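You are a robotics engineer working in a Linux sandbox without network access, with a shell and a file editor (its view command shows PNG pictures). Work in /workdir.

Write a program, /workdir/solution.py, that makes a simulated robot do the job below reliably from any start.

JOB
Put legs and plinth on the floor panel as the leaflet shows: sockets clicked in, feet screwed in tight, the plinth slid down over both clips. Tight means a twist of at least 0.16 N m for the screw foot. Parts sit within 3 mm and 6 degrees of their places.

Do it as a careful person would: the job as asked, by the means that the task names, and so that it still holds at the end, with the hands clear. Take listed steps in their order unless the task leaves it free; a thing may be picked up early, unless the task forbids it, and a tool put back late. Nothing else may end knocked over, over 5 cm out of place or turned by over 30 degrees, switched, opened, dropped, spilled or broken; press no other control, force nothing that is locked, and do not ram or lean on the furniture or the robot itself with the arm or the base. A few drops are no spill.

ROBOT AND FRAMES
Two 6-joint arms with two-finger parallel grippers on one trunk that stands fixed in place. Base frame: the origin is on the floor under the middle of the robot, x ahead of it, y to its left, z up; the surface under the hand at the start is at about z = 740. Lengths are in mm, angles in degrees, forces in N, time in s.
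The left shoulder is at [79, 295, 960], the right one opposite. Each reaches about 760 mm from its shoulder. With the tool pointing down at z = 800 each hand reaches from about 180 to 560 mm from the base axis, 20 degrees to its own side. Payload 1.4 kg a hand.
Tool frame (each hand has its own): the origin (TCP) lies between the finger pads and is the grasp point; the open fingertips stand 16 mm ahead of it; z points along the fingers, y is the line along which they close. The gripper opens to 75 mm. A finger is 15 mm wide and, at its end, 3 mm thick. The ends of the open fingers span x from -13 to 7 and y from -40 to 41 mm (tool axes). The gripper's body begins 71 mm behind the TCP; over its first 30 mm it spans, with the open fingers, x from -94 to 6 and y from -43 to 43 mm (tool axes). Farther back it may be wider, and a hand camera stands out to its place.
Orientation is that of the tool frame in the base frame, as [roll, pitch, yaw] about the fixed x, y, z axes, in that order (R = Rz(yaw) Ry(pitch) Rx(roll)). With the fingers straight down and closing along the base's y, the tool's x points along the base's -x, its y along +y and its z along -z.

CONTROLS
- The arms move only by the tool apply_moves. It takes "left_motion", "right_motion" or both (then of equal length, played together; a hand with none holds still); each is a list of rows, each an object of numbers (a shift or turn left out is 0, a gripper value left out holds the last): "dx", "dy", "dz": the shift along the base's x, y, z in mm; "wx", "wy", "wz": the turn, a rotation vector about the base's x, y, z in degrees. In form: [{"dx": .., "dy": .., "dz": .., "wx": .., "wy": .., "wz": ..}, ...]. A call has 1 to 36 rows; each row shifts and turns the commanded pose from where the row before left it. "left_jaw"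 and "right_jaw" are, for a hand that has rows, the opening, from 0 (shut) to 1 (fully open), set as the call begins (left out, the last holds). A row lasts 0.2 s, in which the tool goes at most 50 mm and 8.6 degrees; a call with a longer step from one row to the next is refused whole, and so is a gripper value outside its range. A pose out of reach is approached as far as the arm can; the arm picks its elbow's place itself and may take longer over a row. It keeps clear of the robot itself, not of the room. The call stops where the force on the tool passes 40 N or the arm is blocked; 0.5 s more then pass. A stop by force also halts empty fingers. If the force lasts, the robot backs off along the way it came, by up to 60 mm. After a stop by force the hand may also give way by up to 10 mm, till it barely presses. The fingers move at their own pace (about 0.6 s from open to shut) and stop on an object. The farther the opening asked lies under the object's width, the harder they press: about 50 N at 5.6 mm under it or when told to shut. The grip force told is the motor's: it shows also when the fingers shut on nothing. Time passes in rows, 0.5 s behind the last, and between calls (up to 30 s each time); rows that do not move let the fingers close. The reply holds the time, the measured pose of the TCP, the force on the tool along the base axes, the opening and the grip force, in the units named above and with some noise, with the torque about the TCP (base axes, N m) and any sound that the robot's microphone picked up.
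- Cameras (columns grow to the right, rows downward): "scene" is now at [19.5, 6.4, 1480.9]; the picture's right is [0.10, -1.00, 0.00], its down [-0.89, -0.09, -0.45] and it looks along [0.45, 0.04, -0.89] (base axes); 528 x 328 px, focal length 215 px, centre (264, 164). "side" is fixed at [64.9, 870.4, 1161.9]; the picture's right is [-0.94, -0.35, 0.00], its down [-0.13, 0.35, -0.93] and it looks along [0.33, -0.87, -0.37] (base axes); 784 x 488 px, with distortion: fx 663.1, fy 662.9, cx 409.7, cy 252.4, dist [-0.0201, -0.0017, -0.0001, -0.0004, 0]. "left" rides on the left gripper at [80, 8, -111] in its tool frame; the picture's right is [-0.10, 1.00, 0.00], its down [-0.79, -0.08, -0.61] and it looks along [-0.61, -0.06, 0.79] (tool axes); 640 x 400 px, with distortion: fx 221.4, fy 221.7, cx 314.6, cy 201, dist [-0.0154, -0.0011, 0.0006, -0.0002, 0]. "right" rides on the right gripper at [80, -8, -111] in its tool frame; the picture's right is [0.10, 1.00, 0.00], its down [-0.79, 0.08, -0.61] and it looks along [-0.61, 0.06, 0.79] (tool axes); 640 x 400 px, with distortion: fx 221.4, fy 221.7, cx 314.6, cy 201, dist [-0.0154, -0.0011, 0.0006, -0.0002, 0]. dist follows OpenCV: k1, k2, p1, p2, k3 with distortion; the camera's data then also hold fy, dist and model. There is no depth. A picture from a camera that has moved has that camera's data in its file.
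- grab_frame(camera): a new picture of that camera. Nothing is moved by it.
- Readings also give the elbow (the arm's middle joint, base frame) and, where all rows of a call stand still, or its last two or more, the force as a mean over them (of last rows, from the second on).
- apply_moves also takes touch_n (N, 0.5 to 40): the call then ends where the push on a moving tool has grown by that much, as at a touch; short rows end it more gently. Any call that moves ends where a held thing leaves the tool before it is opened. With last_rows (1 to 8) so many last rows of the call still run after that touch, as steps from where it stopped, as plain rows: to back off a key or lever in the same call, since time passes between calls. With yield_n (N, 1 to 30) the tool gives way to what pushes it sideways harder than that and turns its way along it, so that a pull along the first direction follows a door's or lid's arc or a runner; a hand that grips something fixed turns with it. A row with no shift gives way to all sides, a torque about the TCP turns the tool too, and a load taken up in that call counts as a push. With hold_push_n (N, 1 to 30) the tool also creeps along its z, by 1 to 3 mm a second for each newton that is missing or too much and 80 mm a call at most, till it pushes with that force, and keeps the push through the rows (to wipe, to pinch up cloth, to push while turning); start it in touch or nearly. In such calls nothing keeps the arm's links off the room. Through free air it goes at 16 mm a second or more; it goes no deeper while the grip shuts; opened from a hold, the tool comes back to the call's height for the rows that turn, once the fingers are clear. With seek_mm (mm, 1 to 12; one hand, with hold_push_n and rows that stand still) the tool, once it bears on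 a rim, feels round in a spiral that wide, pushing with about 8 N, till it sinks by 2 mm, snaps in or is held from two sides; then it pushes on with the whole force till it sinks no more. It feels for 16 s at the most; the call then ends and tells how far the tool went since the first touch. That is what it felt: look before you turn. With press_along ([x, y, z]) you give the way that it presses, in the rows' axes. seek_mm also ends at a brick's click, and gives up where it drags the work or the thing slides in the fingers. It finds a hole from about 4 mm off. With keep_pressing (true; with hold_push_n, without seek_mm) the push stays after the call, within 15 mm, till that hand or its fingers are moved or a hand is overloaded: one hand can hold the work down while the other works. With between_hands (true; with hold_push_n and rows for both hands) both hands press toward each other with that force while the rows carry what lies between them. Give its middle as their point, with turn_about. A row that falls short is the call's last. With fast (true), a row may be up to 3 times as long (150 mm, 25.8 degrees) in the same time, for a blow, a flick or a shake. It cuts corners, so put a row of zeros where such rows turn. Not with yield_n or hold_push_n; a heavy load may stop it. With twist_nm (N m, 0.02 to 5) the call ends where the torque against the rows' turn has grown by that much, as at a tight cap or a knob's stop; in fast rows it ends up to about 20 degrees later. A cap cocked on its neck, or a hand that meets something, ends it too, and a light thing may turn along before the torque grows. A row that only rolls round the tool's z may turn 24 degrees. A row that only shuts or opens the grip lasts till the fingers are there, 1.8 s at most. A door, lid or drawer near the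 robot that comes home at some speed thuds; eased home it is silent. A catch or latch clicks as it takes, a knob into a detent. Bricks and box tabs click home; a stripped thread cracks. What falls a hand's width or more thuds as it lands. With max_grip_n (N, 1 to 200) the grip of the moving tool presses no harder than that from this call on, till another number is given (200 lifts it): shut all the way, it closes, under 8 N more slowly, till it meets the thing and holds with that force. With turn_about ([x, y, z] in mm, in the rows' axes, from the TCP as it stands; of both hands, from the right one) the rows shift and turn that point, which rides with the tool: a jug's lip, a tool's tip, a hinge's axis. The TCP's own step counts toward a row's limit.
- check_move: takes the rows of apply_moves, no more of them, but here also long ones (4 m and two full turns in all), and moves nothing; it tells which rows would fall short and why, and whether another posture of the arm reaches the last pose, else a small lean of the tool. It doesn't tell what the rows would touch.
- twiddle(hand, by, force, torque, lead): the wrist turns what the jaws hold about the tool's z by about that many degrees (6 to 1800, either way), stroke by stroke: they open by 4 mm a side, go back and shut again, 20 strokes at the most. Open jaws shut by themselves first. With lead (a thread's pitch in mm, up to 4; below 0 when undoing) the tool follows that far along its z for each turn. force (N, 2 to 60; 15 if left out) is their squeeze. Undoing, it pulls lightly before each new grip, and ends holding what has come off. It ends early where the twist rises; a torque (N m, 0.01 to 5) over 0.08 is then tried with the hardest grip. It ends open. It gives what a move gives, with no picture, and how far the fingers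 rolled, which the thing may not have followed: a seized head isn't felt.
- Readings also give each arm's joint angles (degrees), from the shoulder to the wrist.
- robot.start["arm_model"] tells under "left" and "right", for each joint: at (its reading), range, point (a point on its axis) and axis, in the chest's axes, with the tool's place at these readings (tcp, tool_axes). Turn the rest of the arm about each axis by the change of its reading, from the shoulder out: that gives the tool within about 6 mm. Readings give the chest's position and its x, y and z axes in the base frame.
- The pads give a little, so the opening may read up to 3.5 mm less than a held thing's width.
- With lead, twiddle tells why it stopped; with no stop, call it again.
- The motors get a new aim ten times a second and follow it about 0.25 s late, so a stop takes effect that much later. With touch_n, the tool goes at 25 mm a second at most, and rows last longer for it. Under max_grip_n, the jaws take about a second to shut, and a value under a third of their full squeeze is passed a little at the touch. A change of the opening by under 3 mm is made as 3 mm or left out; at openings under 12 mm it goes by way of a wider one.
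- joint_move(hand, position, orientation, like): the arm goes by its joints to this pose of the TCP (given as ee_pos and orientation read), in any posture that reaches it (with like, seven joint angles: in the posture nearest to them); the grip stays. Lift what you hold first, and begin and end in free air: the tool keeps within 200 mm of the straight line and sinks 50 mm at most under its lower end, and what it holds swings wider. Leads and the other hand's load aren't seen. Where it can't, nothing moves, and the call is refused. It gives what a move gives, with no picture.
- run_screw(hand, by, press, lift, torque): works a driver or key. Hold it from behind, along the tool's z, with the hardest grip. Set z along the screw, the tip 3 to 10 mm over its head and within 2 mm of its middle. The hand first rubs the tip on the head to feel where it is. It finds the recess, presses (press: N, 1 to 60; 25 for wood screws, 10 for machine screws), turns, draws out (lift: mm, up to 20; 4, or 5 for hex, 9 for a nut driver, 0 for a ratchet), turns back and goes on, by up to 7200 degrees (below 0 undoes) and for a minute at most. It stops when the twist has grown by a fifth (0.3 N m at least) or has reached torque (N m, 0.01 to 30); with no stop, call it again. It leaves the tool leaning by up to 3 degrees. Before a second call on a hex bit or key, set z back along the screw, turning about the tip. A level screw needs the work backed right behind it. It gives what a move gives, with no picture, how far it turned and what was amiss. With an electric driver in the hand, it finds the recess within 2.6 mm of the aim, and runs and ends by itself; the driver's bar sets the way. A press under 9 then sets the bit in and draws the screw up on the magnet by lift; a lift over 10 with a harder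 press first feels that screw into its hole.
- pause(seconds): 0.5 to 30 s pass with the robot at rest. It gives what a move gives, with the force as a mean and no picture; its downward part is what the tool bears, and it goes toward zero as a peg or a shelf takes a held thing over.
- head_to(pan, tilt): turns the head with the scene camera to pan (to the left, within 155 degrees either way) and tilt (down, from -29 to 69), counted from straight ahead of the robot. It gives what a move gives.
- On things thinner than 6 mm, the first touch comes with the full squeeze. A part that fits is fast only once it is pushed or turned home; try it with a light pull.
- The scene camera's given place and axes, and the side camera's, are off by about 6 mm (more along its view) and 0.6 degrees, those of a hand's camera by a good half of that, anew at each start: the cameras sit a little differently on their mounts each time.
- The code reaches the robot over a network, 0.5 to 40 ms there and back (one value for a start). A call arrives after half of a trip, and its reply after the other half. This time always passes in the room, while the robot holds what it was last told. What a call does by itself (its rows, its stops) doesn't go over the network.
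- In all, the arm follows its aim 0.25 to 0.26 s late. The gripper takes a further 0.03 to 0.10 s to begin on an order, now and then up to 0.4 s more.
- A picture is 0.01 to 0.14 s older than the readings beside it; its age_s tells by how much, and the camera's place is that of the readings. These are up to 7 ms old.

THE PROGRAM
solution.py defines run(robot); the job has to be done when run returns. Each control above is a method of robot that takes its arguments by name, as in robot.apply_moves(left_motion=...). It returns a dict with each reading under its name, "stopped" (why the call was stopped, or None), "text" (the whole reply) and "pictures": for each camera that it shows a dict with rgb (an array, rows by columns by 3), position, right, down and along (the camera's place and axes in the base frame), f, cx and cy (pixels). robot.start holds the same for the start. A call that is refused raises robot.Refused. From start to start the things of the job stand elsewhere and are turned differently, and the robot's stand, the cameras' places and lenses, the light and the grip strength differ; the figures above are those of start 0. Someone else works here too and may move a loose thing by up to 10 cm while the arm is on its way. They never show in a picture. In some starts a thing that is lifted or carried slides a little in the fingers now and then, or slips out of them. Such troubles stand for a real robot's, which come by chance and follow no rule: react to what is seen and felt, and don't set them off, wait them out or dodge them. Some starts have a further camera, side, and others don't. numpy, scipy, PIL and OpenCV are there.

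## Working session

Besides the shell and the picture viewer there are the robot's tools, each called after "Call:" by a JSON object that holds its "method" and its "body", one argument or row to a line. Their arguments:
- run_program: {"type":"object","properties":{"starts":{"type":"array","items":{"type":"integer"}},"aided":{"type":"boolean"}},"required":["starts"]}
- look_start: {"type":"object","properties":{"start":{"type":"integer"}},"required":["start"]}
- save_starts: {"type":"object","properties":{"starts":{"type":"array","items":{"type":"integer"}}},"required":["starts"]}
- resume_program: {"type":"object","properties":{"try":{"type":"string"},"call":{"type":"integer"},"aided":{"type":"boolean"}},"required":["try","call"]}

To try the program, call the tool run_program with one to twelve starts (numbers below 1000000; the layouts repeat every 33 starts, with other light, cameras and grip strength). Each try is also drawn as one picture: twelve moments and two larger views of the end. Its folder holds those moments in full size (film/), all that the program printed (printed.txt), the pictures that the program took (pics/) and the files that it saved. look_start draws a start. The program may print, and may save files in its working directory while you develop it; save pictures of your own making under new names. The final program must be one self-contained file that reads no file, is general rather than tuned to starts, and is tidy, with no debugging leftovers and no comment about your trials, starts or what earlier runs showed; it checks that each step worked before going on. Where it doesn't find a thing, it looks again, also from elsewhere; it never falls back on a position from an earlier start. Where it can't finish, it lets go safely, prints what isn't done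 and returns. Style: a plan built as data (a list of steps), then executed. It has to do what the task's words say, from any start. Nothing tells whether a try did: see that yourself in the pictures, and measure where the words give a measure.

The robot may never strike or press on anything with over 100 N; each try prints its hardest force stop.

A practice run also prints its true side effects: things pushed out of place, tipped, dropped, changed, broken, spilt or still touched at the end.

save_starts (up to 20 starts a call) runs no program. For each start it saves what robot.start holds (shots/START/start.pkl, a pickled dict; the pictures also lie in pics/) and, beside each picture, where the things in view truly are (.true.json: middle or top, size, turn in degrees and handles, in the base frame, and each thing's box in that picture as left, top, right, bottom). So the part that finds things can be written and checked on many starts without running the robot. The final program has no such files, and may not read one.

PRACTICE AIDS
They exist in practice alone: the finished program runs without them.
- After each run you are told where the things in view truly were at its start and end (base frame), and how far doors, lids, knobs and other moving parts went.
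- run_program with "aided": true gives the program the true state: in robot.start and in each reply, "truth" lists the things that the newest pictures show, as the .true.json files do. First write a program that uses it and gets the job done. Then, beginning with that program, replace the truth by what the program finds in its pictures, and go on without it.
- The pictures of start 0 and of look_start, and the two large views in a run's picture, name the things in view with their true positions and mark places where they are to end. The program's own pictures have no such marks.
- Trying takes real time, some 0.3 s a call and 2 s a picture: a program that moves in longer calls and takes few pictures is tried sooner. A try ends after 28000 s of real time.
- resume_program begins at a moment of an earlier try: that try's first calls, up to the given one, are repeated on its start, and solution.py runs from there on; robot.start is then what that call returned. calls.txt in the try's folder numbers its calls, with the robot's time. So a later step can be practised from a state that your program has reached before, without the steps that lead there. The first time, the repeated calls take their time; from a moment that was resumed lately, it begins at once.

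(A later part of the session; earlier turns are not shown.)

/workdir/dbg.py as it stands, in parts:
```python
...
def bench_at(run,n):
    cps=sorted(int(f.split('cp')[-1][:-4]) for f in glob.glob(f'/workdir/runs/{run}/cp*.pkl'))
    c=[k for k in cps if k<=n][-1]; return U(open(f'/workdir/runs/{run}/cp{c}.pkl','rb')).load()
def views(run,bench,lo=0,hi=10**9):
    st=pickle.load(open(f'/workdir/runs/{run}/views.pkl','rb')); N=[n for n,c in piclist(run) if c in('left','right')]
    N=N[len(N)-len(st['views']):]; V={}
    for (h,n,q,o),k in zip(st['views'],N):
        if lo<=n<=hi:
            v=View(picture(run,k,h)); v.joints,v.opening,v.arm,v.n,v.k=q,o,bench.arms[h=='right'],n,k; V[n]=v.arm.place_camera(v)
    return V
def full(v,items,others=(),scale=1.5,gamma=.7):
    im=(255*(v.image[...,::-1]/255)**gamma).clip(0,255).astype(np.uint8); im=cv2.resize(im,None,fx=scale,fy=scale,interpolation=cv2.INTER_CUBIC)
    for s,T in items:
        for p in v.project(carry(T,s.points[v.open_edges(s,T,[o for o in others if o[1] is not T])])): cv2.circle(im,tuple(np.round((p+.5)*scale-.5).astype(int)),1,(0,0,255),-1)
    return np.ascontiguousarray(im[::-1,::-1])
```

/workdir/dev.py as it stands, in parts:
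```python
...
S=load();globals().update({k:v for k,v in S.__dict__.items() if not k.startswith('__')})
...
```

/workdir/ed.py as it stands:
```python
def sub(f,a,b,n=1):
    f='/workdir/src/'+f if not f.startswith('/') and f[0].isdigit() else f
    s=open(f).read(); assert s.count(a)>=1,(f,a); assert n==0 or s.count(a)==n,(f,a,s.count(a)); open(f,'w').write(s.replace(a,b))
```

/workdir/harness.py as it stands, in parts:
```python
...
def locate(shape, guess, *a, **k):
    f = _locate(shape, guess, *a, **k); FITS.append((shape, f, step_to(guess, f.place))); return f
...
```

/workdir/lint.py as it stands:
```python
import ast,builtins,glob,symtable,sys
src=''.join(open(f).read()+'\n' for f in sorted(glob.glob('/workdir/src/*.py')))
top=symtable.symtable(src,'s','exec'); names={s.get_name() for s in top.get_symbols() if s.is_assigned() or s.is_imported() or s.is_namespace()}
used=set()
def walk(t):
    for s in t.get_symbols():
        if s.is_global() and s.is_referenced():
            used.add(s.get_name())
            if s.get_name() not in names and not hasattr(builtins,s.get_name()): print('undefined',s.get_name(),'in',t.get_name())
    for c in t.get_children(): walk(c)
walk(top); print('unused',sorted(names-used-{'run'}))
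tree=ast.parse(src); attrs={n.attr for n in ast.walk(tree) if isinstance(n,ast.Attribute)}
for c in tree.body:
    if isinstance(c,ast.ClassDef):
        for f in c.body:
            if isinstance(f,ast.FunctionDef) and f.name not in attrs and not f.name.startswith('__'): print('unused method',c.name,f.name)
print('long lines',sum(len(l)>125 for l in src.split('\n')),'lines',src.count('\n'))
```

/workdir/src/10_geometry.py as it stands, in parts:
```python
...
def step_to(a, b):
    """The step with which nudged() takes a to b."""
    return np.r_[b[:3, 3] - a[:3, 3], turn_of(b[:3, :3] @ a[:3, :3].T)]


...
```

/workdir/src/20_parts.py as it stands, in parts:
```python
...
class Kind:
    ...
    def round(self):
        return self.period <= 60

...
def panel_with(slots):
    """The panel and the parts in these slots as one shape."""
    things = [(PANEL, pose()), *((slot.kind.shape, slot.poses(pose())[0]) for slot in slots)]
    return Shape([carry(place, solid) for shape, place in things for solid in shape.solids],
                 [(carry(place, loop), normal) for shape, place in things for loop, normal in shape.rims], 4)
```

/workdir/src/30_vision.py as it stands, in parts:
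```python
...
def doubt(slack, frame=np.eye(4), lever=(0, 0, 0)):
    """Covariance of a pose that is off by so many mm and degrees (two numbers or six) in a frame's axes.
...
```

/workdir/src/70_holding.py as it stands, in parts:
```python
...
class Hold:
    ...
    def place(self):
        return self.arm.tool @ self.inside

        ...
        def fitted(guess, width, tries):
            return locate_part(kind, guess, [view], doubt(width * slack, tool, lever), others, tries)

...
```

View /workdir/runs/058_start115/film.png

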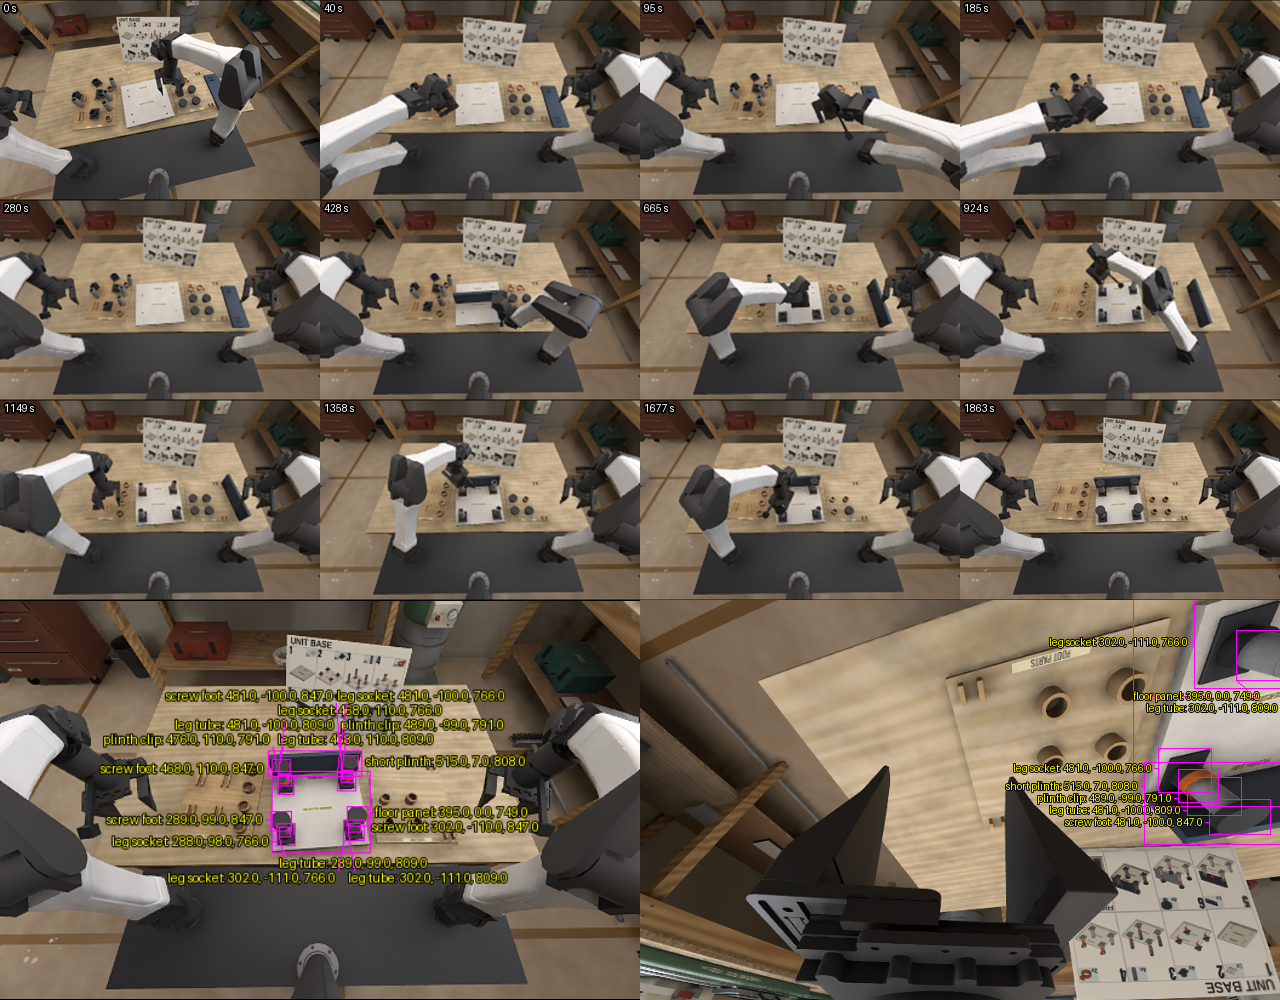

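```bash
cd /workdir; c(){ sed -n "$2,$3p" runs/058_start$1/log.txt | sed -E 's/( P?[0-9]\.[0-9]{2}\/[0-9]+)\[[^]]*\]/\1/g' | cut -c1-175; echo; }; c 105 318 328; c 110 270 280; c 112 205 214; c 112 247 255; grep -h "^survey" runs/058_start{105,110,112}/log.txt | cut -c1-60
```

```text
 plan_move #552 Move(20.1 right w42 at goal [-20. -43. -48.] <[ 475.9 -101.2  784. ] y-91 t0> last)
 plan_move #552 Move(20.1 right w42 at goal [-20. -43. -48.] <[ 475.9 -101.2  784. ] y-91 t0> last)
 choose_part #552 clip<[ 714.8 -229.   739.7] y-46 t6> Move(20.1 right w42 at goal [-20. -43. -48.] <[ 475.9 -101.2  784. ] y-91 t0> last)
 confirm #555 True clip<[ 720.  -229.2  739.7] y-46 t0> 0.64/151 0.66/151 0.61/135 0.60/140 
 plan_move #555 Move(21.4 right w42 at goal [ -7. -40. -20.] <[ 475.9 -101.2  784. ] y-91 t0> last)
 confirm #557 True clip<[ 721.6 -229.9  739.4] y-46 t1> 0.68/148 0.69/148 0.54/155 0.52/165 
 take #563 o40.2 e[ 0.6  1.9  1.2  0.3 -0.2  0.6] tool [  9. -40.  24.] (6s)
 lift_off #565 0.08/173 0.67/128 0.66/123 0.66/118 
 plan_move #565 Move(7.7 right w42 at goal [ -7. -41. -19.] <[ 475.9 -101.2  784. ] y-91 t0> last)
SETBACK the floor panel isn't where it was
== find the panel and the parts #567 t=1168.5 real=1735

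 sight #492 0.51/109 0.46/108 0.45/86 P0.70/343 e[-3.  -0.2 57.9 -0.4  0.7  0. ] F[-0.2  0.2  0.6]
 stir #495 5 e[ 3.6 -0.7  9.7 -0.7 -1.4  0.1] F[-1.5 -1.7  6. ] (15s)
 stir #496 5 e[ 3.6 -0.2 12.9 -0.6 -1.6  0.1] F[-2.1 -2.8  6.9] (16s)
 stir #497 8 e[ 1.  -2.5 10.4 -0.9 -1.3 -0.6] F[-1.1  0.5  6.5] (19s)
 stir #498 8 e[ 1.8 -3.2 11.8 -1.2 -1.7 -0.5] F[-1.2  0.4  7.1] (18s)
 stir #499 8 e[ 1.7 -3.1 13.  -1.2 -2.  -0.5] F[-1.   1.1  7.3] (17s)
 stir #500 8 e[ 1.  -2.4 10.3 -0.5 -1.4 -0.6] F[ 0.5 -0.2  7.7] (20s)
 stir #501 8 e[-15.8  -7.8 -22.1  -1.    4.3  -0.5] F[ 0.1 -1.3  0.6] (18s)
 work_down #501 True e[-15.8  -7.8   2.2  -1.    4.3  -0.5] F[ 0.1 -1.3  0.6] (141s)
SETBACK the floor panel isn't where it was
== find the panel and the parts #502 t=1046.4 real=1783

 plan_move #346 Move(21.0 left w33 at goal [-14. -38. -28.] <[299.3  73.1 774.5] y-120 t90> rest)
 set_down( <[299.3  73.1 774.5] y-120 t90> ) #346
  confirm #357 True tube<[297.3  74.7 775.4] y-122 t91> 0.30/203 0.50/179 0.65/187 0.70/186 
 plan_move #357 Move(10.1 right w33 at goal [  5. -70.   8.] <[517.  -60.1 764. ] y-6 t0> last)
 confirm #360 True tube<[296.7  76.3 777.3] y-126 t92> 0.37/122 0.46/117 0.52/127 0.51/125 
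 take #365 o31.3 e[ 0.9  0.7  0.5  0.2 -0.  -0. ] tool [  2.  22. -31.] (8s)
 lift_off #367 0.40/142 0.27/140 0.57/126 0.60/117 
 plan_move #367 Move(3.9 right w33 at goal [  6. -71.   7.] <[517.  -60.1 764. ] y-6 t0> last)
SETBACK the floor panel isn't where it was
== find the panel and the parts #369 t=734.2 real=1121

 lift_off #432 0.38/155 0.25/122 0.57/116 0.57/114 
 plan_move #432 Move(8.3 right w33 at goal [ -4. -69.  -6.] <[516.7 -58.5 764. ] y-6 t0> last)
 sight #434 0.35/108 0.57/116 0.56/115 P0.55/256 e[ 2.9  1.6 37.2  0.4 -0.3  0.4] F[ 0.  -0.4  0.1]
 sight #436 0.39/100 0.44/92 P0.52/284 P0.52/284 e[ 0.5  0.3 28.1  0.1 -0.5 -0.3] F[-0.6 -0.5 -0.6]
 stir #439 6 e[-2.6 -0.8 -9.2  0.   1.2  0.3] F[ 1.  -0.7 -0.4] (11s)
 sight #440 0.46/62 0.39/78 P0.48/337 P0.48/337 e[-1.1 -0.2  3.2  0.1  1.6  0.8] F[ 1.  -0.7 -0.4]
 work_down #441 True e[ 1.7 -0.5  0.7  0.1 -0.2 -0.6] F[-0.1  0.2  3.6] (8s)
SETBACK the floor panel isn't where it was
== find the panel and the parts #446 t=908.1 real=1348

survey #75 panel <[502.1   7.4 758. ] y-90 t0> missing []
survey #170 panel <[397.4   3.9 758. ] y-91 t0> missing []
survey #273 panel <[398.5   4.3 758. ] y-91 t0> missing []
survey #346 panel <[398.3   3.7 758. ] y-91 t0> missing []
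survey #620 panel <[399.2   3.7 758. ] y-91 t0> missing []
survey #75 panel <[436.6  44.3 758. ] y-92 t0> missing []
survey #165 panel <[407.4  44.  758. ] y-93 t0> missing []
survey #547 panel <[396.3  39.1 758. ] y-96 t0> missing []
survey #65 panel <[422.8  51.8 758. ] y-6 t0> missing []
survey #308 panel <[422.9  52.7 758. ] y-6 t0> missing []
survey #421 panel <[423.1  52.2 758. ] y-6 t0> missing []
survey #485 panel <[421.9  51.6 758. ] y-6 t0> missing []
```

```bash
cd /workdir; c(){ sed -n "$2,$3p" runs/058_start$1/log.txt | sed -E 's/( P?[0-9]\.[0-9]{2}\/[0-9]+)\[[^]]*\]/\1/g' | grep -v "stir\|plan_move" | cut -c1-175; echo; }; c 119 236 316; grep -n "def see_panel" -A22 src/50_calibration.py
```

```text
 sight #419 0.64/175 0.66/126 0.66/133 P0.77/372 e[ 2.8  1.2 90.4  0.5  0.6 -0.6] F[-0.4  0.1  0.8]
 sight #421 0.58/159 0.50/164 0.35/149 P0.77/386 e[ 3.5  1.2 79.3  0.6 -0.8  0.3] F[0.5 0.3 0.9]
 sight #427 0.50/105 0.44/99 0.36/73 P0.67/521 e[-3.9 -2.6 54.3 -1.6  3.9 -0.6] F[ 1.5 -0.2 -0.8]
 work_down #431 True e[ 0.3  1.3 -1.4 -0.2  0.9  0.2] F[0.5 0.3 2.9] (22s)
 sight #432 0.54/47 0.52/47 0.63/32 P0.67/510 e[-1.2 -1.5 -7.4 -4.7  4.1 -1.1] F[0.5 0.3 2.9]
 sits #438 False clip 1 0.59/74 0.65/71 0.65/35 0.56/41 
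 confirm #438 True clip<[493.2 159.3 779.4] y-90 t6> 0.60/78 0.70/67 0.80/29 0.80/29 
SETBACK clip 1 doesn't sit as it should
== put in clip 1 #438 t=851.0 real=1364
put_in( clip 1 ) #438
 choose_part #438 clip<[493.2 159.3 779.4] y-90 t6> Move(12.8 left w42 at goal [  33.   17. -123.] <[493.9 160.2 784. ] y-87 t0> last)
 confirm #440 True clip<[492.2 155.8 779.9] y-85 t7> 0.75/59 0.75/57 0.38/45 0.36/44 
 take #445 o39.8 e[-1.   1.7 -1.6  0.4  0.2 -0.1] tool [  25.   16. -123.] (7s)
 work_down #446 True e[-2.5 -2.6 -3.5 -0.9  1.   0.2] F[ 0.  -1.6  2.5] (6s)
 sight #447 0.55/64 0.50/64 0.57/32 P0.73/447 e[ 0.6 -0.9 -3.5 -0.3 -1.   2.3] F[ 0.  -1.6  2.5]
 sight #449 0.49/51 0.52/46 0.59/31 P0.72/451 e[ 0.7 -0.7 -3.4  0.2 -2.3  0.1] F[-0.8 -1.1  2.3]
 sits #455 False clip 1 0.47/81 0.50/72 0.50/31 0.43/37 
 confirm #455 True clip<[494.4 160.6 780.9] y-92 t1> 0.46/98 0.55/83 0.56/39 0.52/43 
SETBACK clip 1 doesn't sit as it should
== put in clip 1 #455 t=879.1 real=1411
put_in( clip 1 ) #455
 choose_part #455 clip<[494.4 160.6 780.9] y-92 t1> Move(13.5 left w42 at goal [  28.   14. -124.] <[494.  160.1 784. ] y-87 t0> last)
 confirm #457 True clip<[493.5 156.9 781. ] y-88 t1> 0.68/54 0.70/52 0.34/47 0.38/46 
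 take #461 o39.8 e[-0.5  0.6 -0.8  0.1  0.1  0.2] tool [  27.   13. -125.] (8s)
 work_down #462 True e[-1.3 -2.5 -3.2 -0.7  0.4 -0.3] F[-2.1 -0.5  1.2]
 sight #463 0.56/65 0.54/67 0.43/48 P0.73/483 e[ 0.6 -0.6 -3.2 -1.7  0.8  1. ] F[-2.1 -0.5  1.2]
 sits #469 True clip 1 0.54/72 0.55/72 0.72/30 0.57/38 
== put in clip 2 #469 t=904.6 real=1448
put_in( clip 2 ) #469
 choose_part #469 clip<[ 704.9 -201.2  738.1] y-127 t3> Move(21.6 right w42 at goal [ 23. -38.  60.] <[506.1 -50.6 784. ] y-87 t0> last)
 confirm #472 True clip<[ 704.3 -200.2  738. ] y-129 t1> 0.64/156 0.65/156 0.55/141 0.56/138 
 take #478 o41.0 e[ 0.3  1.4  0.5  0.4 -0.2  0. ] tool [  8. -42.  20.] (6s)
 lift_off #480 0.13/164 0.67/106 0.63/103 0.62/106 
 sight #482 0.61/106 0.58/106 0.55/108 P0.61/657 e[ 4.9 -2.  85.6  1.7  0.1 -1.1] F[ 1.4 -0.2 -0.4]
 sight #484 0.26/128 0.19/153 0.18/148 P0.61/637 e[ 2.   0.6 81.1 -0.6 -0.3  0.2] F[-0.5 -0.6 -0.1]
 sight #489 0.25/103 0.24/98 0.12/126 P0.56/628 e[-4.  -0.2 57.5 -1.3  1.1  0.5] F[1.8 0.8 0.7]
 work_down #494 True e[ 3.  -2.5 -1.2 -0.  -0.6 -0.7] F[-1.5  0.6  3.2] (45s)
 sight #495 0.35/79 0.22/64 P0.55/530 P0.54/529 e[-0.5 -0.   0.  -0.1 -1.  -0.3] F[-1.5  0.6  3.2]
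 sits #501 False clip 2 0.52/87 0.50/99 0.45/56 0.46/56 
 confirm #501 True clip<[501.2 -51.7 781.9] y-93 t2> 0.43/105 0.46/103 0.44/60 0.45/59 
SETBACK clip 2 doesn't sit as it should
== put in clip 2 #501 t=969.2 real=1572
put_in( clip 2 ) #501
 choose_part #501 clip<[501.2 -51.7 781.9] y-93 t2> Move(13.9 right w42 at goal [-31.  11. 140.] <[502.1 -52.8 784. ] y-87 t0> last)
 confirm #504 True clip<[500.9 -53.3 781.5] y-87 t3> 0.63/56 0.65/54 0.37/43 0.37/43 
 take #510 o40.2 e[ 0.6 -0.1 -1.4  0.1 -0.2  0. ] tool [-28.  11. 141.] (11s)
 work_down #511 True e[-0.8  0.1 -2.6 -0.4  0.6  0.3] F[1.  1.3 2. ] (8s)
 sight #512 0.58/65 0.61/60 0.49/52 P0.72/417 e[ 0.4 -0.1 -3.  -0.7 -0.5  0.6] F[1.  1.3 2. ]
 sits #519 False clip 2 0.49/79 0.44/112 0.43/69 0.42/68 
 confirm #519 True clip<[502.7 -54.  780.9] y-93 t5> 0.48/93 0.49/107 0.50/66 0.51/66 
SETBACK clip 2 doesn't sit as it should
== put in clip 2 #519 t=1006.1 real=1629
put_in( clip 2 ) #519
 choose_part #519 clip<[502.7 -54.  780.9] y-93 t5> Move(14.3 right w42 at goal [-31.  11. 139.] <[502.7 -54.6 784. ] y-88 t0> last)
 confirm #522 True clip<[501.2 -53.3 780.8] y-87 t6> 0.67/70 0.69/71 0.41/50 0.43/48 
 take #528 o40.6 e[ 0.1 -0.8 -1.6  0.4  0.2 -0.4] tool [-28.  18. 140.] (11s)
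 work_down #529 True e[-2.3  1.2 -3.1 -0.4  0.4 -0. ] F[-2.9 -1.7  1.7] (9s)
 sight #530 0.54/73 0.62/39 0.52/34 P0.75/429 e[ 0.5  0.3 -1.9 -0.5  0.2  0.6] F[-2.9 -1.7  1.7]
 sits #537 True clip 2 0.55/79 0.45/114 0.41/69 0.41/68 
plan_scoop #537 Scoop(34.3 right swing 33 edge [  0  -9 100] [  0. -42.   0.])
== put in the plinth #537 t=1043.1 real=1690
hang_plinth( the plinth ) #537

62:def see_panel(shape, panel, views, others):
63-    """The panel's pose as pictures have it, or as it was if they show too little. None: it isn't about there."""
64-    for spread, tries in ((1, 12), (3, 40)):
65-        fit = locate(shape, panel, views, doubt((3 * spread, 3 * spread, 2, 0.4, 0.4, spread)), others, tries)
66-        if fit.support > 0.55:
67-            break
68-    if fit.support > 0.42 and fit.seen > 20:
69-        return fit.place
70-    return panel if fit.seen < 200 else None
71-
72-
73-class Calibration:
74-    """Finds both arms' errors, and the panel's place, from hand pictures of the panel."""
75-
76-    def __init__(self, arms, panel):
77-        self.arms, self.first_panel, self.sightings = arms, panel, []
78-        self.spread = np.r_[Build.SPREAD, Build.SPREAD, 8, 8, 2]
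79-        self.values = np.zeros(len(self.spread))
80-        self.covariance = np.diag(self.spread ** 2)
81-        self.random = np.random.default_rng(0)
82-
83-    def unpack(self, values):
84-        x, y, yaw = values[-3:]
```

```bash
cd /workdir; cat > z14.py <<'E'
from dbg import *
ims=[]
for run,lo,hi,cp in (('058_start105',566,567,567),('058_start112',368,369,369),('058_start112',442,446,446)):
    b=bench_at(run,cp); V=views(run,b,lo,hi); k=max(V); v=V[k]
    part=b.hold.part if b.hold else None
    marks=tuple(s for s in b.slots if s.kind in (S.SOCKETS,S.TUBES) and s.part)
    others=[(p.kind.shape,p.place) for p in b.parts if all(s.part is not p for s in marks)]
    sh=S.panel_with(marks)
    for spread,tries in ((1,12),(3,40)):
        f=S.locate(sh,b.panel,[v],S.doubt((3*spread,3*spread,2,.4,.4,spread)),others,tries); print(run,k,spread,round(f.support,2),round(f.seen),S.step_to(b.panel,f.place).round(1), part and part.place[:3,3], b.hold and b.hold.place[:3,3])
    ims.append(full(v,[(sh,f.place)],others,scale=1.3))
cv2.imwrite('/tmp/a.png',np.concatenate(ims))
E
python3 z14.py
```

```text
058_start105 567 1 0.19 286 [-0.8 -1.3  2.4 -0.1 -0.1 -0.5] [478.01 -99.65 874.19] [478.01 -99.65 874.19]
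058_start105 567 3 0.42 226 [-16.7  -2.1  -3.8  -0.2  -0.6   0.4] [478.01 -99.65 874.19] [478.01 -99.65 874.19]
058_start112 369 1 0.43 316 [-0.9  1.6  2.2 -0.3  0.1 -0.2] [516.21 -58.22 803.02] [516.21 -58.22 803.02]
058_start112 369 3 0.4 316 [-0.7  1.7  1.8 -0.4  0.  -0.3] [516.21 -58.22 803.02] [516.21 -58.22 803.02]
058_start112 446 1 0.52 314 [ 0.4 -0.6  2.   0.3  0.1  0.1] None None
058_start112 446 3 0.42 313 [ 1.  -1.4  1.3 -0.   0.   0.4] None None
```

View /tmp/a.png

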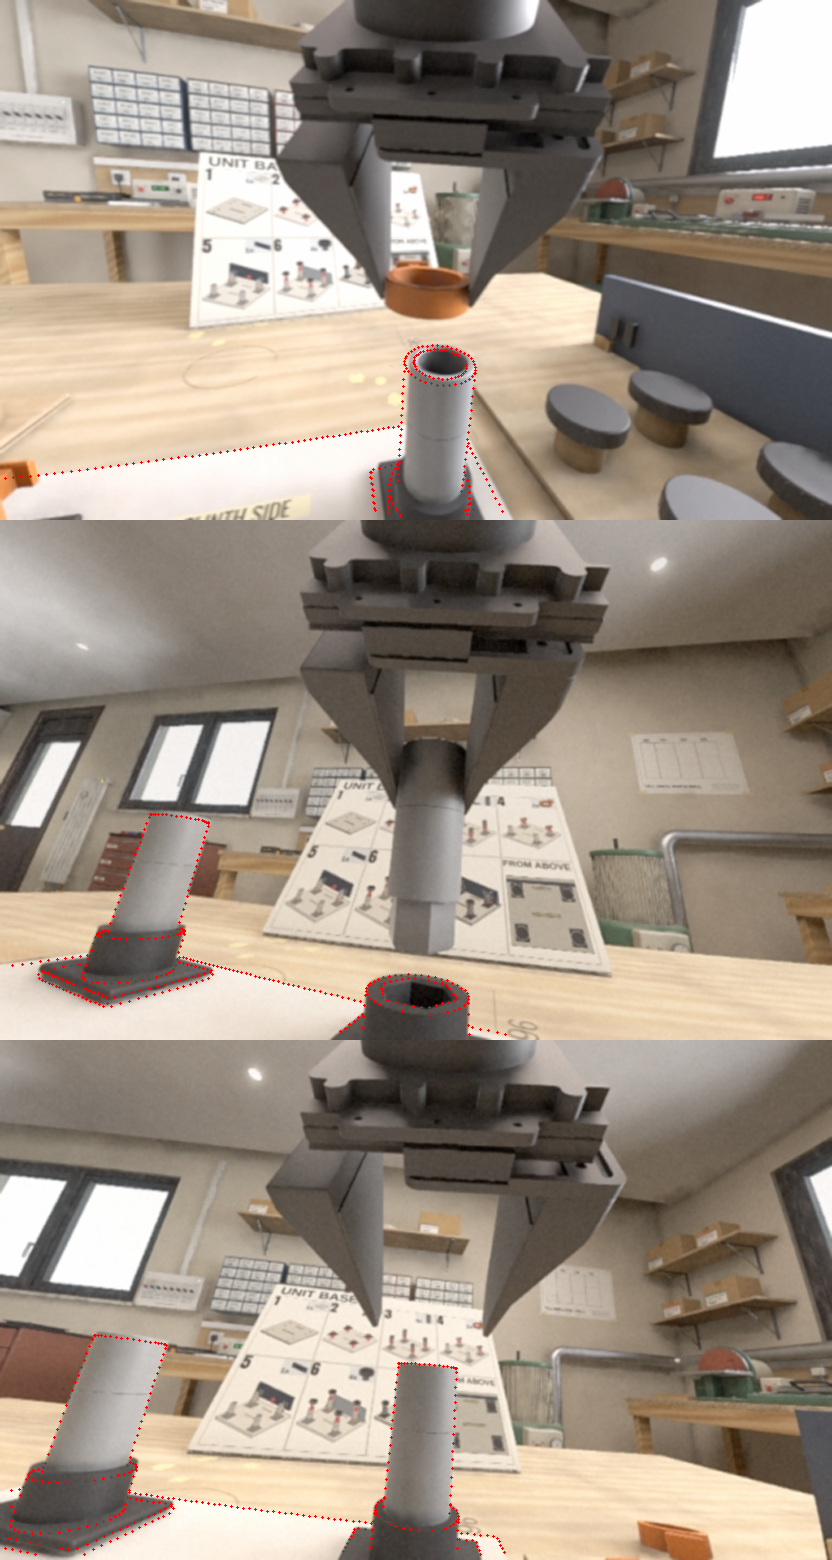

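```bash
cd /workdir; cat > e18.py <<'E'
from ed import sub
sub('50_calibration.py', '''    for spread, tries in ((1, 12), (3, 40)):
        fit = locate(shape, panel, views, doubt((3 * spread, 3 * spread, 2, 0.4, 0.4, spread)), others, tries)
        if fit.support > 0.55:
            break
''', '''    def fitted(spread, tries):
        return locate(shape, panel, views, doubt((3 * spread, 3 * spread, 2, 0.4, 0.4, spread)), others, tries)

    fit = fitted(1, 12)
    if fit.support <= 0.55:
        fit = max(fit, fitted(3, 40), key=lambda fit: fit.support)
''')
E
python3 e18.py; python3 lint.py; cat src/78_screwing.py src/45_room.py
```

```text
unused []
long lines 0 lines 2674
# ---------------------------------------------------------------- screwing feet tight

LONGEST_STROKE, TURN_PER_ROW = 200, 16
FREE_TURN = THREAD_TURN - 60
LIGHT_GRIP, FIRM_GRIP = 10, 30  # N: with either, the fingers slip before the panel would turn along
SNUG, TIGHT = 0.12, 0.42  # N m
DISC_WIDTH, DISC_OPENING = 54, 66


def disc_grasps(foot, pitch, yaws):
    """Tool poses with the fingertips on the rim of the disc of a foot whose origin is at that point."""
    point = foot + UP * (FOOT_HEIGHT - DISC + 3.5)
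    return np.array([tool for tool, _, _ in grasps_at(point, DISC_WIDTH, 16, yaws, (pitch,), corner=5)])


@dataclass
class Stroke:
    """A hand's clockwise turn about a foot's axis, from the first yaw to the last."""

    arm: Arm
    pitch: float
    first: float
    last: float

    @property
    def yaw(self):
        middle = (self.first + self.last) / 2
        return middle + wrapped(heading(self.arm.tool[:, 1]) - 90 - middle)

    @property
    def gripping(self):
        return abs(self.arm.opening - DISC_WIDTH) < 5

    def aims(self, foot, end, push=0.0, sink=0.0):
        count = 1 + max(1, math.ceil(abs(end - self.yaw) / TURN_PER_ROW))
        tools = disc_grasps(foot, self.pitch, np.linspace(self.yaw, end, count))
        path = self.arm.build.joints(shifted(tools, np.linspace(0, -sink * UP, count)))
        return np.array([joints + self.arm.build.strain(joints, foot, -UP * push) for joints in path])

    def sweep(self, aims, opening, wait, **options):
        self.arm.play(np.r_[[aims[0]] * wait, eased(aims[0], aims[1:])], opening, fast=True, **options)

    def go_back(self, foot):
        self.sweep(self.aims(foot, self.first), DISC_OPENING, 2)

    def spin(self, foot, angle):
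        """Turn the foot quickly by that angle, following it down its thread."""
        sink = THREAD_LENGTH * angle / THREAD_TURN
        self.sweep(self.aims(foot, self.yaw - angle, 1.5, sink), 0, 4, max_grip_n=LIGHT_GRIP)

    def pull(self, foot):
        """Turn in small steps till the stroke ends or the twist is well over what is asked. Tells whether it is."""
        arm = self.arm
        arm.set_fingers(0, max_grip_n=FIRM_GRIP)
        for _ in range(LONGEST_STROKE // 6):
            before, after = self.aims(foot, self.yaw - (12 if arm.torque[2] < SNUG else 4))
            arm.play([arm.aim + (after - before) * share for share in (0.5, 1, 1)])
            if arm.torque[2] > TIGHT or self.yaw < self.last + 6 or not self.gripping:
                break
        return arm.torque[2] > TIGHT and self.gripping


def choose_stroke(bench, slot):
    yaws, options = np.arange(270, -271, -10), []
    foot = carry(bench.panel, (*slot.spot, FEET.seat - THREAD_LENGTH))
    obstacles = bench.obstacles(slot.part)
    for arm, pitch in itertools.product(bench.arms, range(-20, 51, 10)):
        tools = disc_grasps(foot, pitch, yaws)
        costs = reach_costs(arm, tools, Site(pose(foot), PICK_LIFT + THREAD_LENGTH))
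        some = np.isfinite(costs)
        costs[some] += crowding(arm, tools[some], np.full(some.sum(), DISC_WIDTH), PICK_LIFT, obstacles)
        for length in range(3, LONGEST_STROKE // 10 + 1):
            means = np.lib.stride_tricks.sliding_window_view(costs, length + 1).mean(1)
            first = means.argmin()
            stroke = Stroke(arm, pitch, yaws[first], yaws[first + length])
            options.append((means[first] + abs(pitch + 5) / 20 + 60 / length, stroke))
    cost, stroke = min(options, key=lambda option: option[0])
    if np.isinf(cost):
        raise Setback(f"{slot.name} can't be turned from anywhere")
    return stroke


def tighten(bench, slot):
    """Turn a foot stroke by stroke: quickly while it is sure to run free, then feeling for the twist."""
    stroke, part = choose_stroke(bench, slot), slot.part
    arm, sweep = stroke.arm, stroke.first - stroke.last
    bench.park(bench.other(arm))
    bench.go(arm, arm.build.joints(hover_of(disc_grasps(part.place[:3, 3], stroke.pitch, [stroke.first])[0], PICK_LIFT)))
    view = arm.look()
    bench.measure_panel(view)
    if not bench.confirm(part, [view]) or not slot.has_entered(bench.panel, part.place):
        bench.unseat(slot)
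        raise Setback(f"{slot.name} isn't in its tube")

    def foot():
        return np.r_[part.place[:2, 3], slot.poses(bench.panel)[0][2, 3]]

    if abs(foot()[2] - part.place[2, 3]) > 4:
        slot.turned = np.clip(slot.turned + (foot()[2] - part.place[2, 3]) * THREAD_TURN / THREAD_LENGTH, 0, THREAD_TURN)
    come_down(bench, arm, disc_grasps(foot(), stroke.pitch, [stroke.first])[0])
    arm.set_fingers(DISC_OPENING)
    for _ in range(math.ceil(1.5 * THREAD_TURN / sweep) + 2):
        angle = min(sweep, FREE_TURN - slot.turned)
        if angle > 0:
            stroke.spin(foot(), angle)
            slot.turned += angle * stroke.gripping
        if slot.turned >= FREE_TURN and stroke.yaw > stroke.last + 20:
            slot.fast = stroke.pull(foot())
        if slot.fast or not stroke.gripping:
            break
        stroke.go_back(foot())
    part.place = pose(foot())
    arm.relax()
    arm.set_fingers(FULL_OPENING)
    withdraw(arm)
    if not slot.fast:
        raise Setback(f"{slot.name} didn't get tight")
    bench.check(slot, arm)
# ---------------------------------------------------------------- keeping clear

FAR = 40.0
BASE_PLATE = Shape([box((-200, 160), (-445, 445), (600, 882))], spacing=500)
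ROBOT_BODY = Shape([*BASE_PLATE.solids, *(prism(62, 882, 985, 12) + (60, y, 0) for y in (-300, 300))], spacing=500)
LEAFLET = Shape([np.r_[box((-12, 200), (-227, 227), (0,)), box((153, 200), (-227, 227), (270,))]], spacing=500)
TRAY_CLUTTER_Z = 766.0


@functools.cache
def hand_points(opening):
    """Points on the fingertips, and on the rest of the hand."""
    tips = np.concatenate(both_fingers(surface_points(FINGER_TIP, 7), opening))
    finger = np.r_[surface_points(FINGER, 14), surface_points(FINGER_BACK, 16)]
    rest = [*both_fingers(finger[finger[:, 2] < -12], opening),
            surface_points(PALM, 26), surface_points(CAMERA_STALK, 22)]
    return tips, np.concatenate(rest)


def gaps(points, obstacles):
    """For each cloud of points (n x m x 3), how near it comes to the obstacles."""
    flat = points.reshape(-1, 3)
    least = np.full(len(flat), FAR * 2)
    for shape, place in obstacles:
        corners = carry(place, shape.corners)
        near = np.arange(len(flat))
        for axis in (2, 0, 1):
            values = flat[near, axis]
            near = near[(values > corners[:, axis].min() - FAR * 2) & (values < corners[:, axis].max() + FAR * 2)]
        for first in range(0, len(near), 5000):
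            some = near[first:first + 5000]
            least[some] = np.minimum(least[some], shape.distance(carry(inverse(place), flat[some])))
    return least.reshape(points.shape[:-1]).min(-1)


def clearance(arm, joints, opening, obstacles):
    """How far the fingertips, and how far hand and forearm, keep from table and obstacles."""
    tools, places = arm.build.links(joints)
    _, elbow, knuckle, wrist = places.swapaxes(0, 1)
    tips, rest = (carry(tools, points) for points in hand_points(round(opening)))
    links = np.stack([wrist, wrist + 45 * tools[:, :3, 2], knuckle, (2 * knuckle + elbow) / 3], 1)
    tip_gap = np.minimum(gaps(tips, obstacles), tips[..., 2].min(1) - TABLE_Z + 2)
    over_tray = rest[..., 2].min(1) - TRAY_Z
    rest_gap = np.minimum(gaps(rest, obstacles), np.maximum(over_tray - 8.5, over_tray / 3))
    link_gap = np.minimum(gaps(links, obstacles), links[..., 2].min(1) - TRAY_CLUTTER_Z) - 42
    return np.minimum(tip_gap, FAR), np.minimum(np.minimum(rest_gap, link_gap), FAR - 5)


def lifted(arm, joints, level):
    """Joints that bring the tool up to a level: straight up while it reaches, then by the shoulder."""
    tool = arm.build.tool(joints)
    rise = max(0.0, level - tool[2, 3])
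    for share in (1, 0.75, 0.5, 0.25, 0):
        result = arm.build.joints(raised(tool, rise * share))
        if joint_room(result) > 2:
            break
    lever = np.hypot(tool[0, 3] - 80, tool[1, 3] - 300 * arm.side)
    return result - np.degrees(rise * (1 - share) / lever) * np.eye(6)[1]


def joint_path(arm, stops, mm=36, degrees=7):
    """Rows from one set of joint readings to the next, in none of which the tool goes farther than that."""
    path = []
    for a, b in zip(stops, stops[1:]):
        poses = arm.build.tool(np.linspace(a, b, 7))
        steps = np.array([step_to(p, q) for p, q in zip(poses, poses[1:])])
        count = 6 * (np.linalg.norm(steps.reshape(-1, 2, 3), axis=2) / (mm, degrees)).max()
        path += list(np.linspace(a, b, math.ceil(count) + 1)[1:])
    return np.array(path or [stops[-1]])


def route(arm, goal, obstacles, opening, load=None, margin=18):
    """A path of joint readings to the goal, as low as it can go clear of everything."""
    options = []
    for level in (0, 830, 860, 890, 920, 950, 980, 1020):
        stops = [arm.aim, lifted(arm, arm.aim, level), lifted(arm, goal, level), goal]
        path = np.r_[[arm.aim], joint_path(arm, stops, 14, 4)]
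        room = np.minimum(*clearance(arm, path, opening, obstacles))
        if load is not None:
            points = carry(arm.build.tool(path), load)
            room = np.minimum(room, np.minimum(gaps(points, obstacles), points[..., 2].min(1) - TRAY_CLUTTER_Z))
        places = arm.build.tool(path)[:, :3, 3]
        aside = np.linalg.norm(places[:, None, :2] - places[[0, -1], :2], axis=2)
        wanted = np.minimum(margin, (room[[0, -1]] - 2 + 0.3 * aside).min(1))
        options.append(((room - wanted).min(), level, stops))
        if options[-1][0] >= 0:
            break
    return eased(arm.aim, joint_path(arm, max(options)[2]))


def follow(arm, path, opening=None):
    """Go along a route through free air. Held up on the way, the arm backs off along it."""
    try:
        arm.play(path, opening)
    except Stopped:
        reached = np.abs(path - arm.joints).max(1).argmin()
        if arm.reply["stopped"] or "would meet" in arm.reply["text"] or arm.distance_to(arm.build.tool(path[-1])) > 30:
            if reached and "left the tool" not in arm.reply["text"]:
                arm.play(path[max(reached - 3, 0):reached][::-1])
            raise
        arm.aim = path[-1]  # it has only cut a corner at the end of its reach


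def travel(arm, goal, obstacles, opening=FULL_OPENING):
    """Take an empty hand to the goal's joint readings."""
    follow(arm, route(arm, goal, obstacles, max(opening, arm.opening)), opening)
    if arm.astray:
        arm.renew_aim()


def body_of(arm, elbow_room=110):
    """An arm as obstacles to the other."""
    tools, places = arm.build.links(arm.joints)
    centres = [*places[0], carry(tools[0], (-44, 0, -120))]
    balls = [np.r_[prism(radius, -radius / 2, radius / 2, 8), prism(radius / 2, -radius, radius, 4)] + centre
             for radius, centre in zip((60, elbow_room, 45, 45, 45), centres)]
    limbs = [np.r_[a, b] for a, b in itertools.pairwise(balls)]
    return [(hand_shape(round(arm.opening)), tools[0]), (Shape([CAMERA_STALK], spacing=500), tools[0]),
            (Shape(limbs, spacing=500), pose())]


def viewpoints(arm, marks, obstacles, count, facing=UP, pool=0.25, seed=0, screens=()):
    """Postures from which the hand's camera sees marks on a face well. Of the best share, the most unlike."""
    x, y, _ = marks.mean(0)
    low, high = (max(235, x - 300), y - 300, 890, -80, -20, -35), (max(300, x + 40), y + 300, 1000, 80, 45, 35)
    draws = np.random.default_rng(seed).uniform(low, high, (4000, 6))
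    joints = arm.build.joints(np.array([shifted(pointing(*d[3:]), d[:3]) for d in draws if d[1] * arm.side > -100]))
    joints = joints[(joint_room(joints) > 6) & (joints[:, 1] > -28)]  # folded up further, it is in its own way
    joints = joints[np.minimum(*clearance(arm, joints, FULL_OPENING, obstacles)) >= 30]
    merits = []
    for tool in arm.build.tool(joints):
        camera = tool @ arm.build.mount
        local = carry(inverse(camera), marks)
        shown = (np.abs(local[:, :2]) < local[:, 2:] * (1.25, 0.8)).all(1)
        shown &= ~hand_shape(75).hides(carry(inverse(tool), marks), arm.build.mount[:3, 3], 3)
        for shape, place in screens:
            shown &= ~shape.hides(carry(inverse(place), marks), carry(inverse(place), camera[:3, 3]), 3)
        merits.append(shown @ ((camera[:3, 3] - marks) @ facing / np.linalg.norm(local, axis=1) ** 1.3))
    joints = joints[np.argsort(merits)[::-1][:max(10, int(len(joints) * pool))]]
    chosen = list(joints[:1])
    while 0 < len(chosen) < count:
        chosen.append(joints[np.linalg.norm(joints[:, None] - chosen, axis=2).min(1).argmax()])
    ordered = [arm.aim]
    while chosen:
        ordered.append(chosen.pop(int(np.linalg.norm(chosen - ordered[-1], axis=1).argmin())))
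    return ordered[1:]
```

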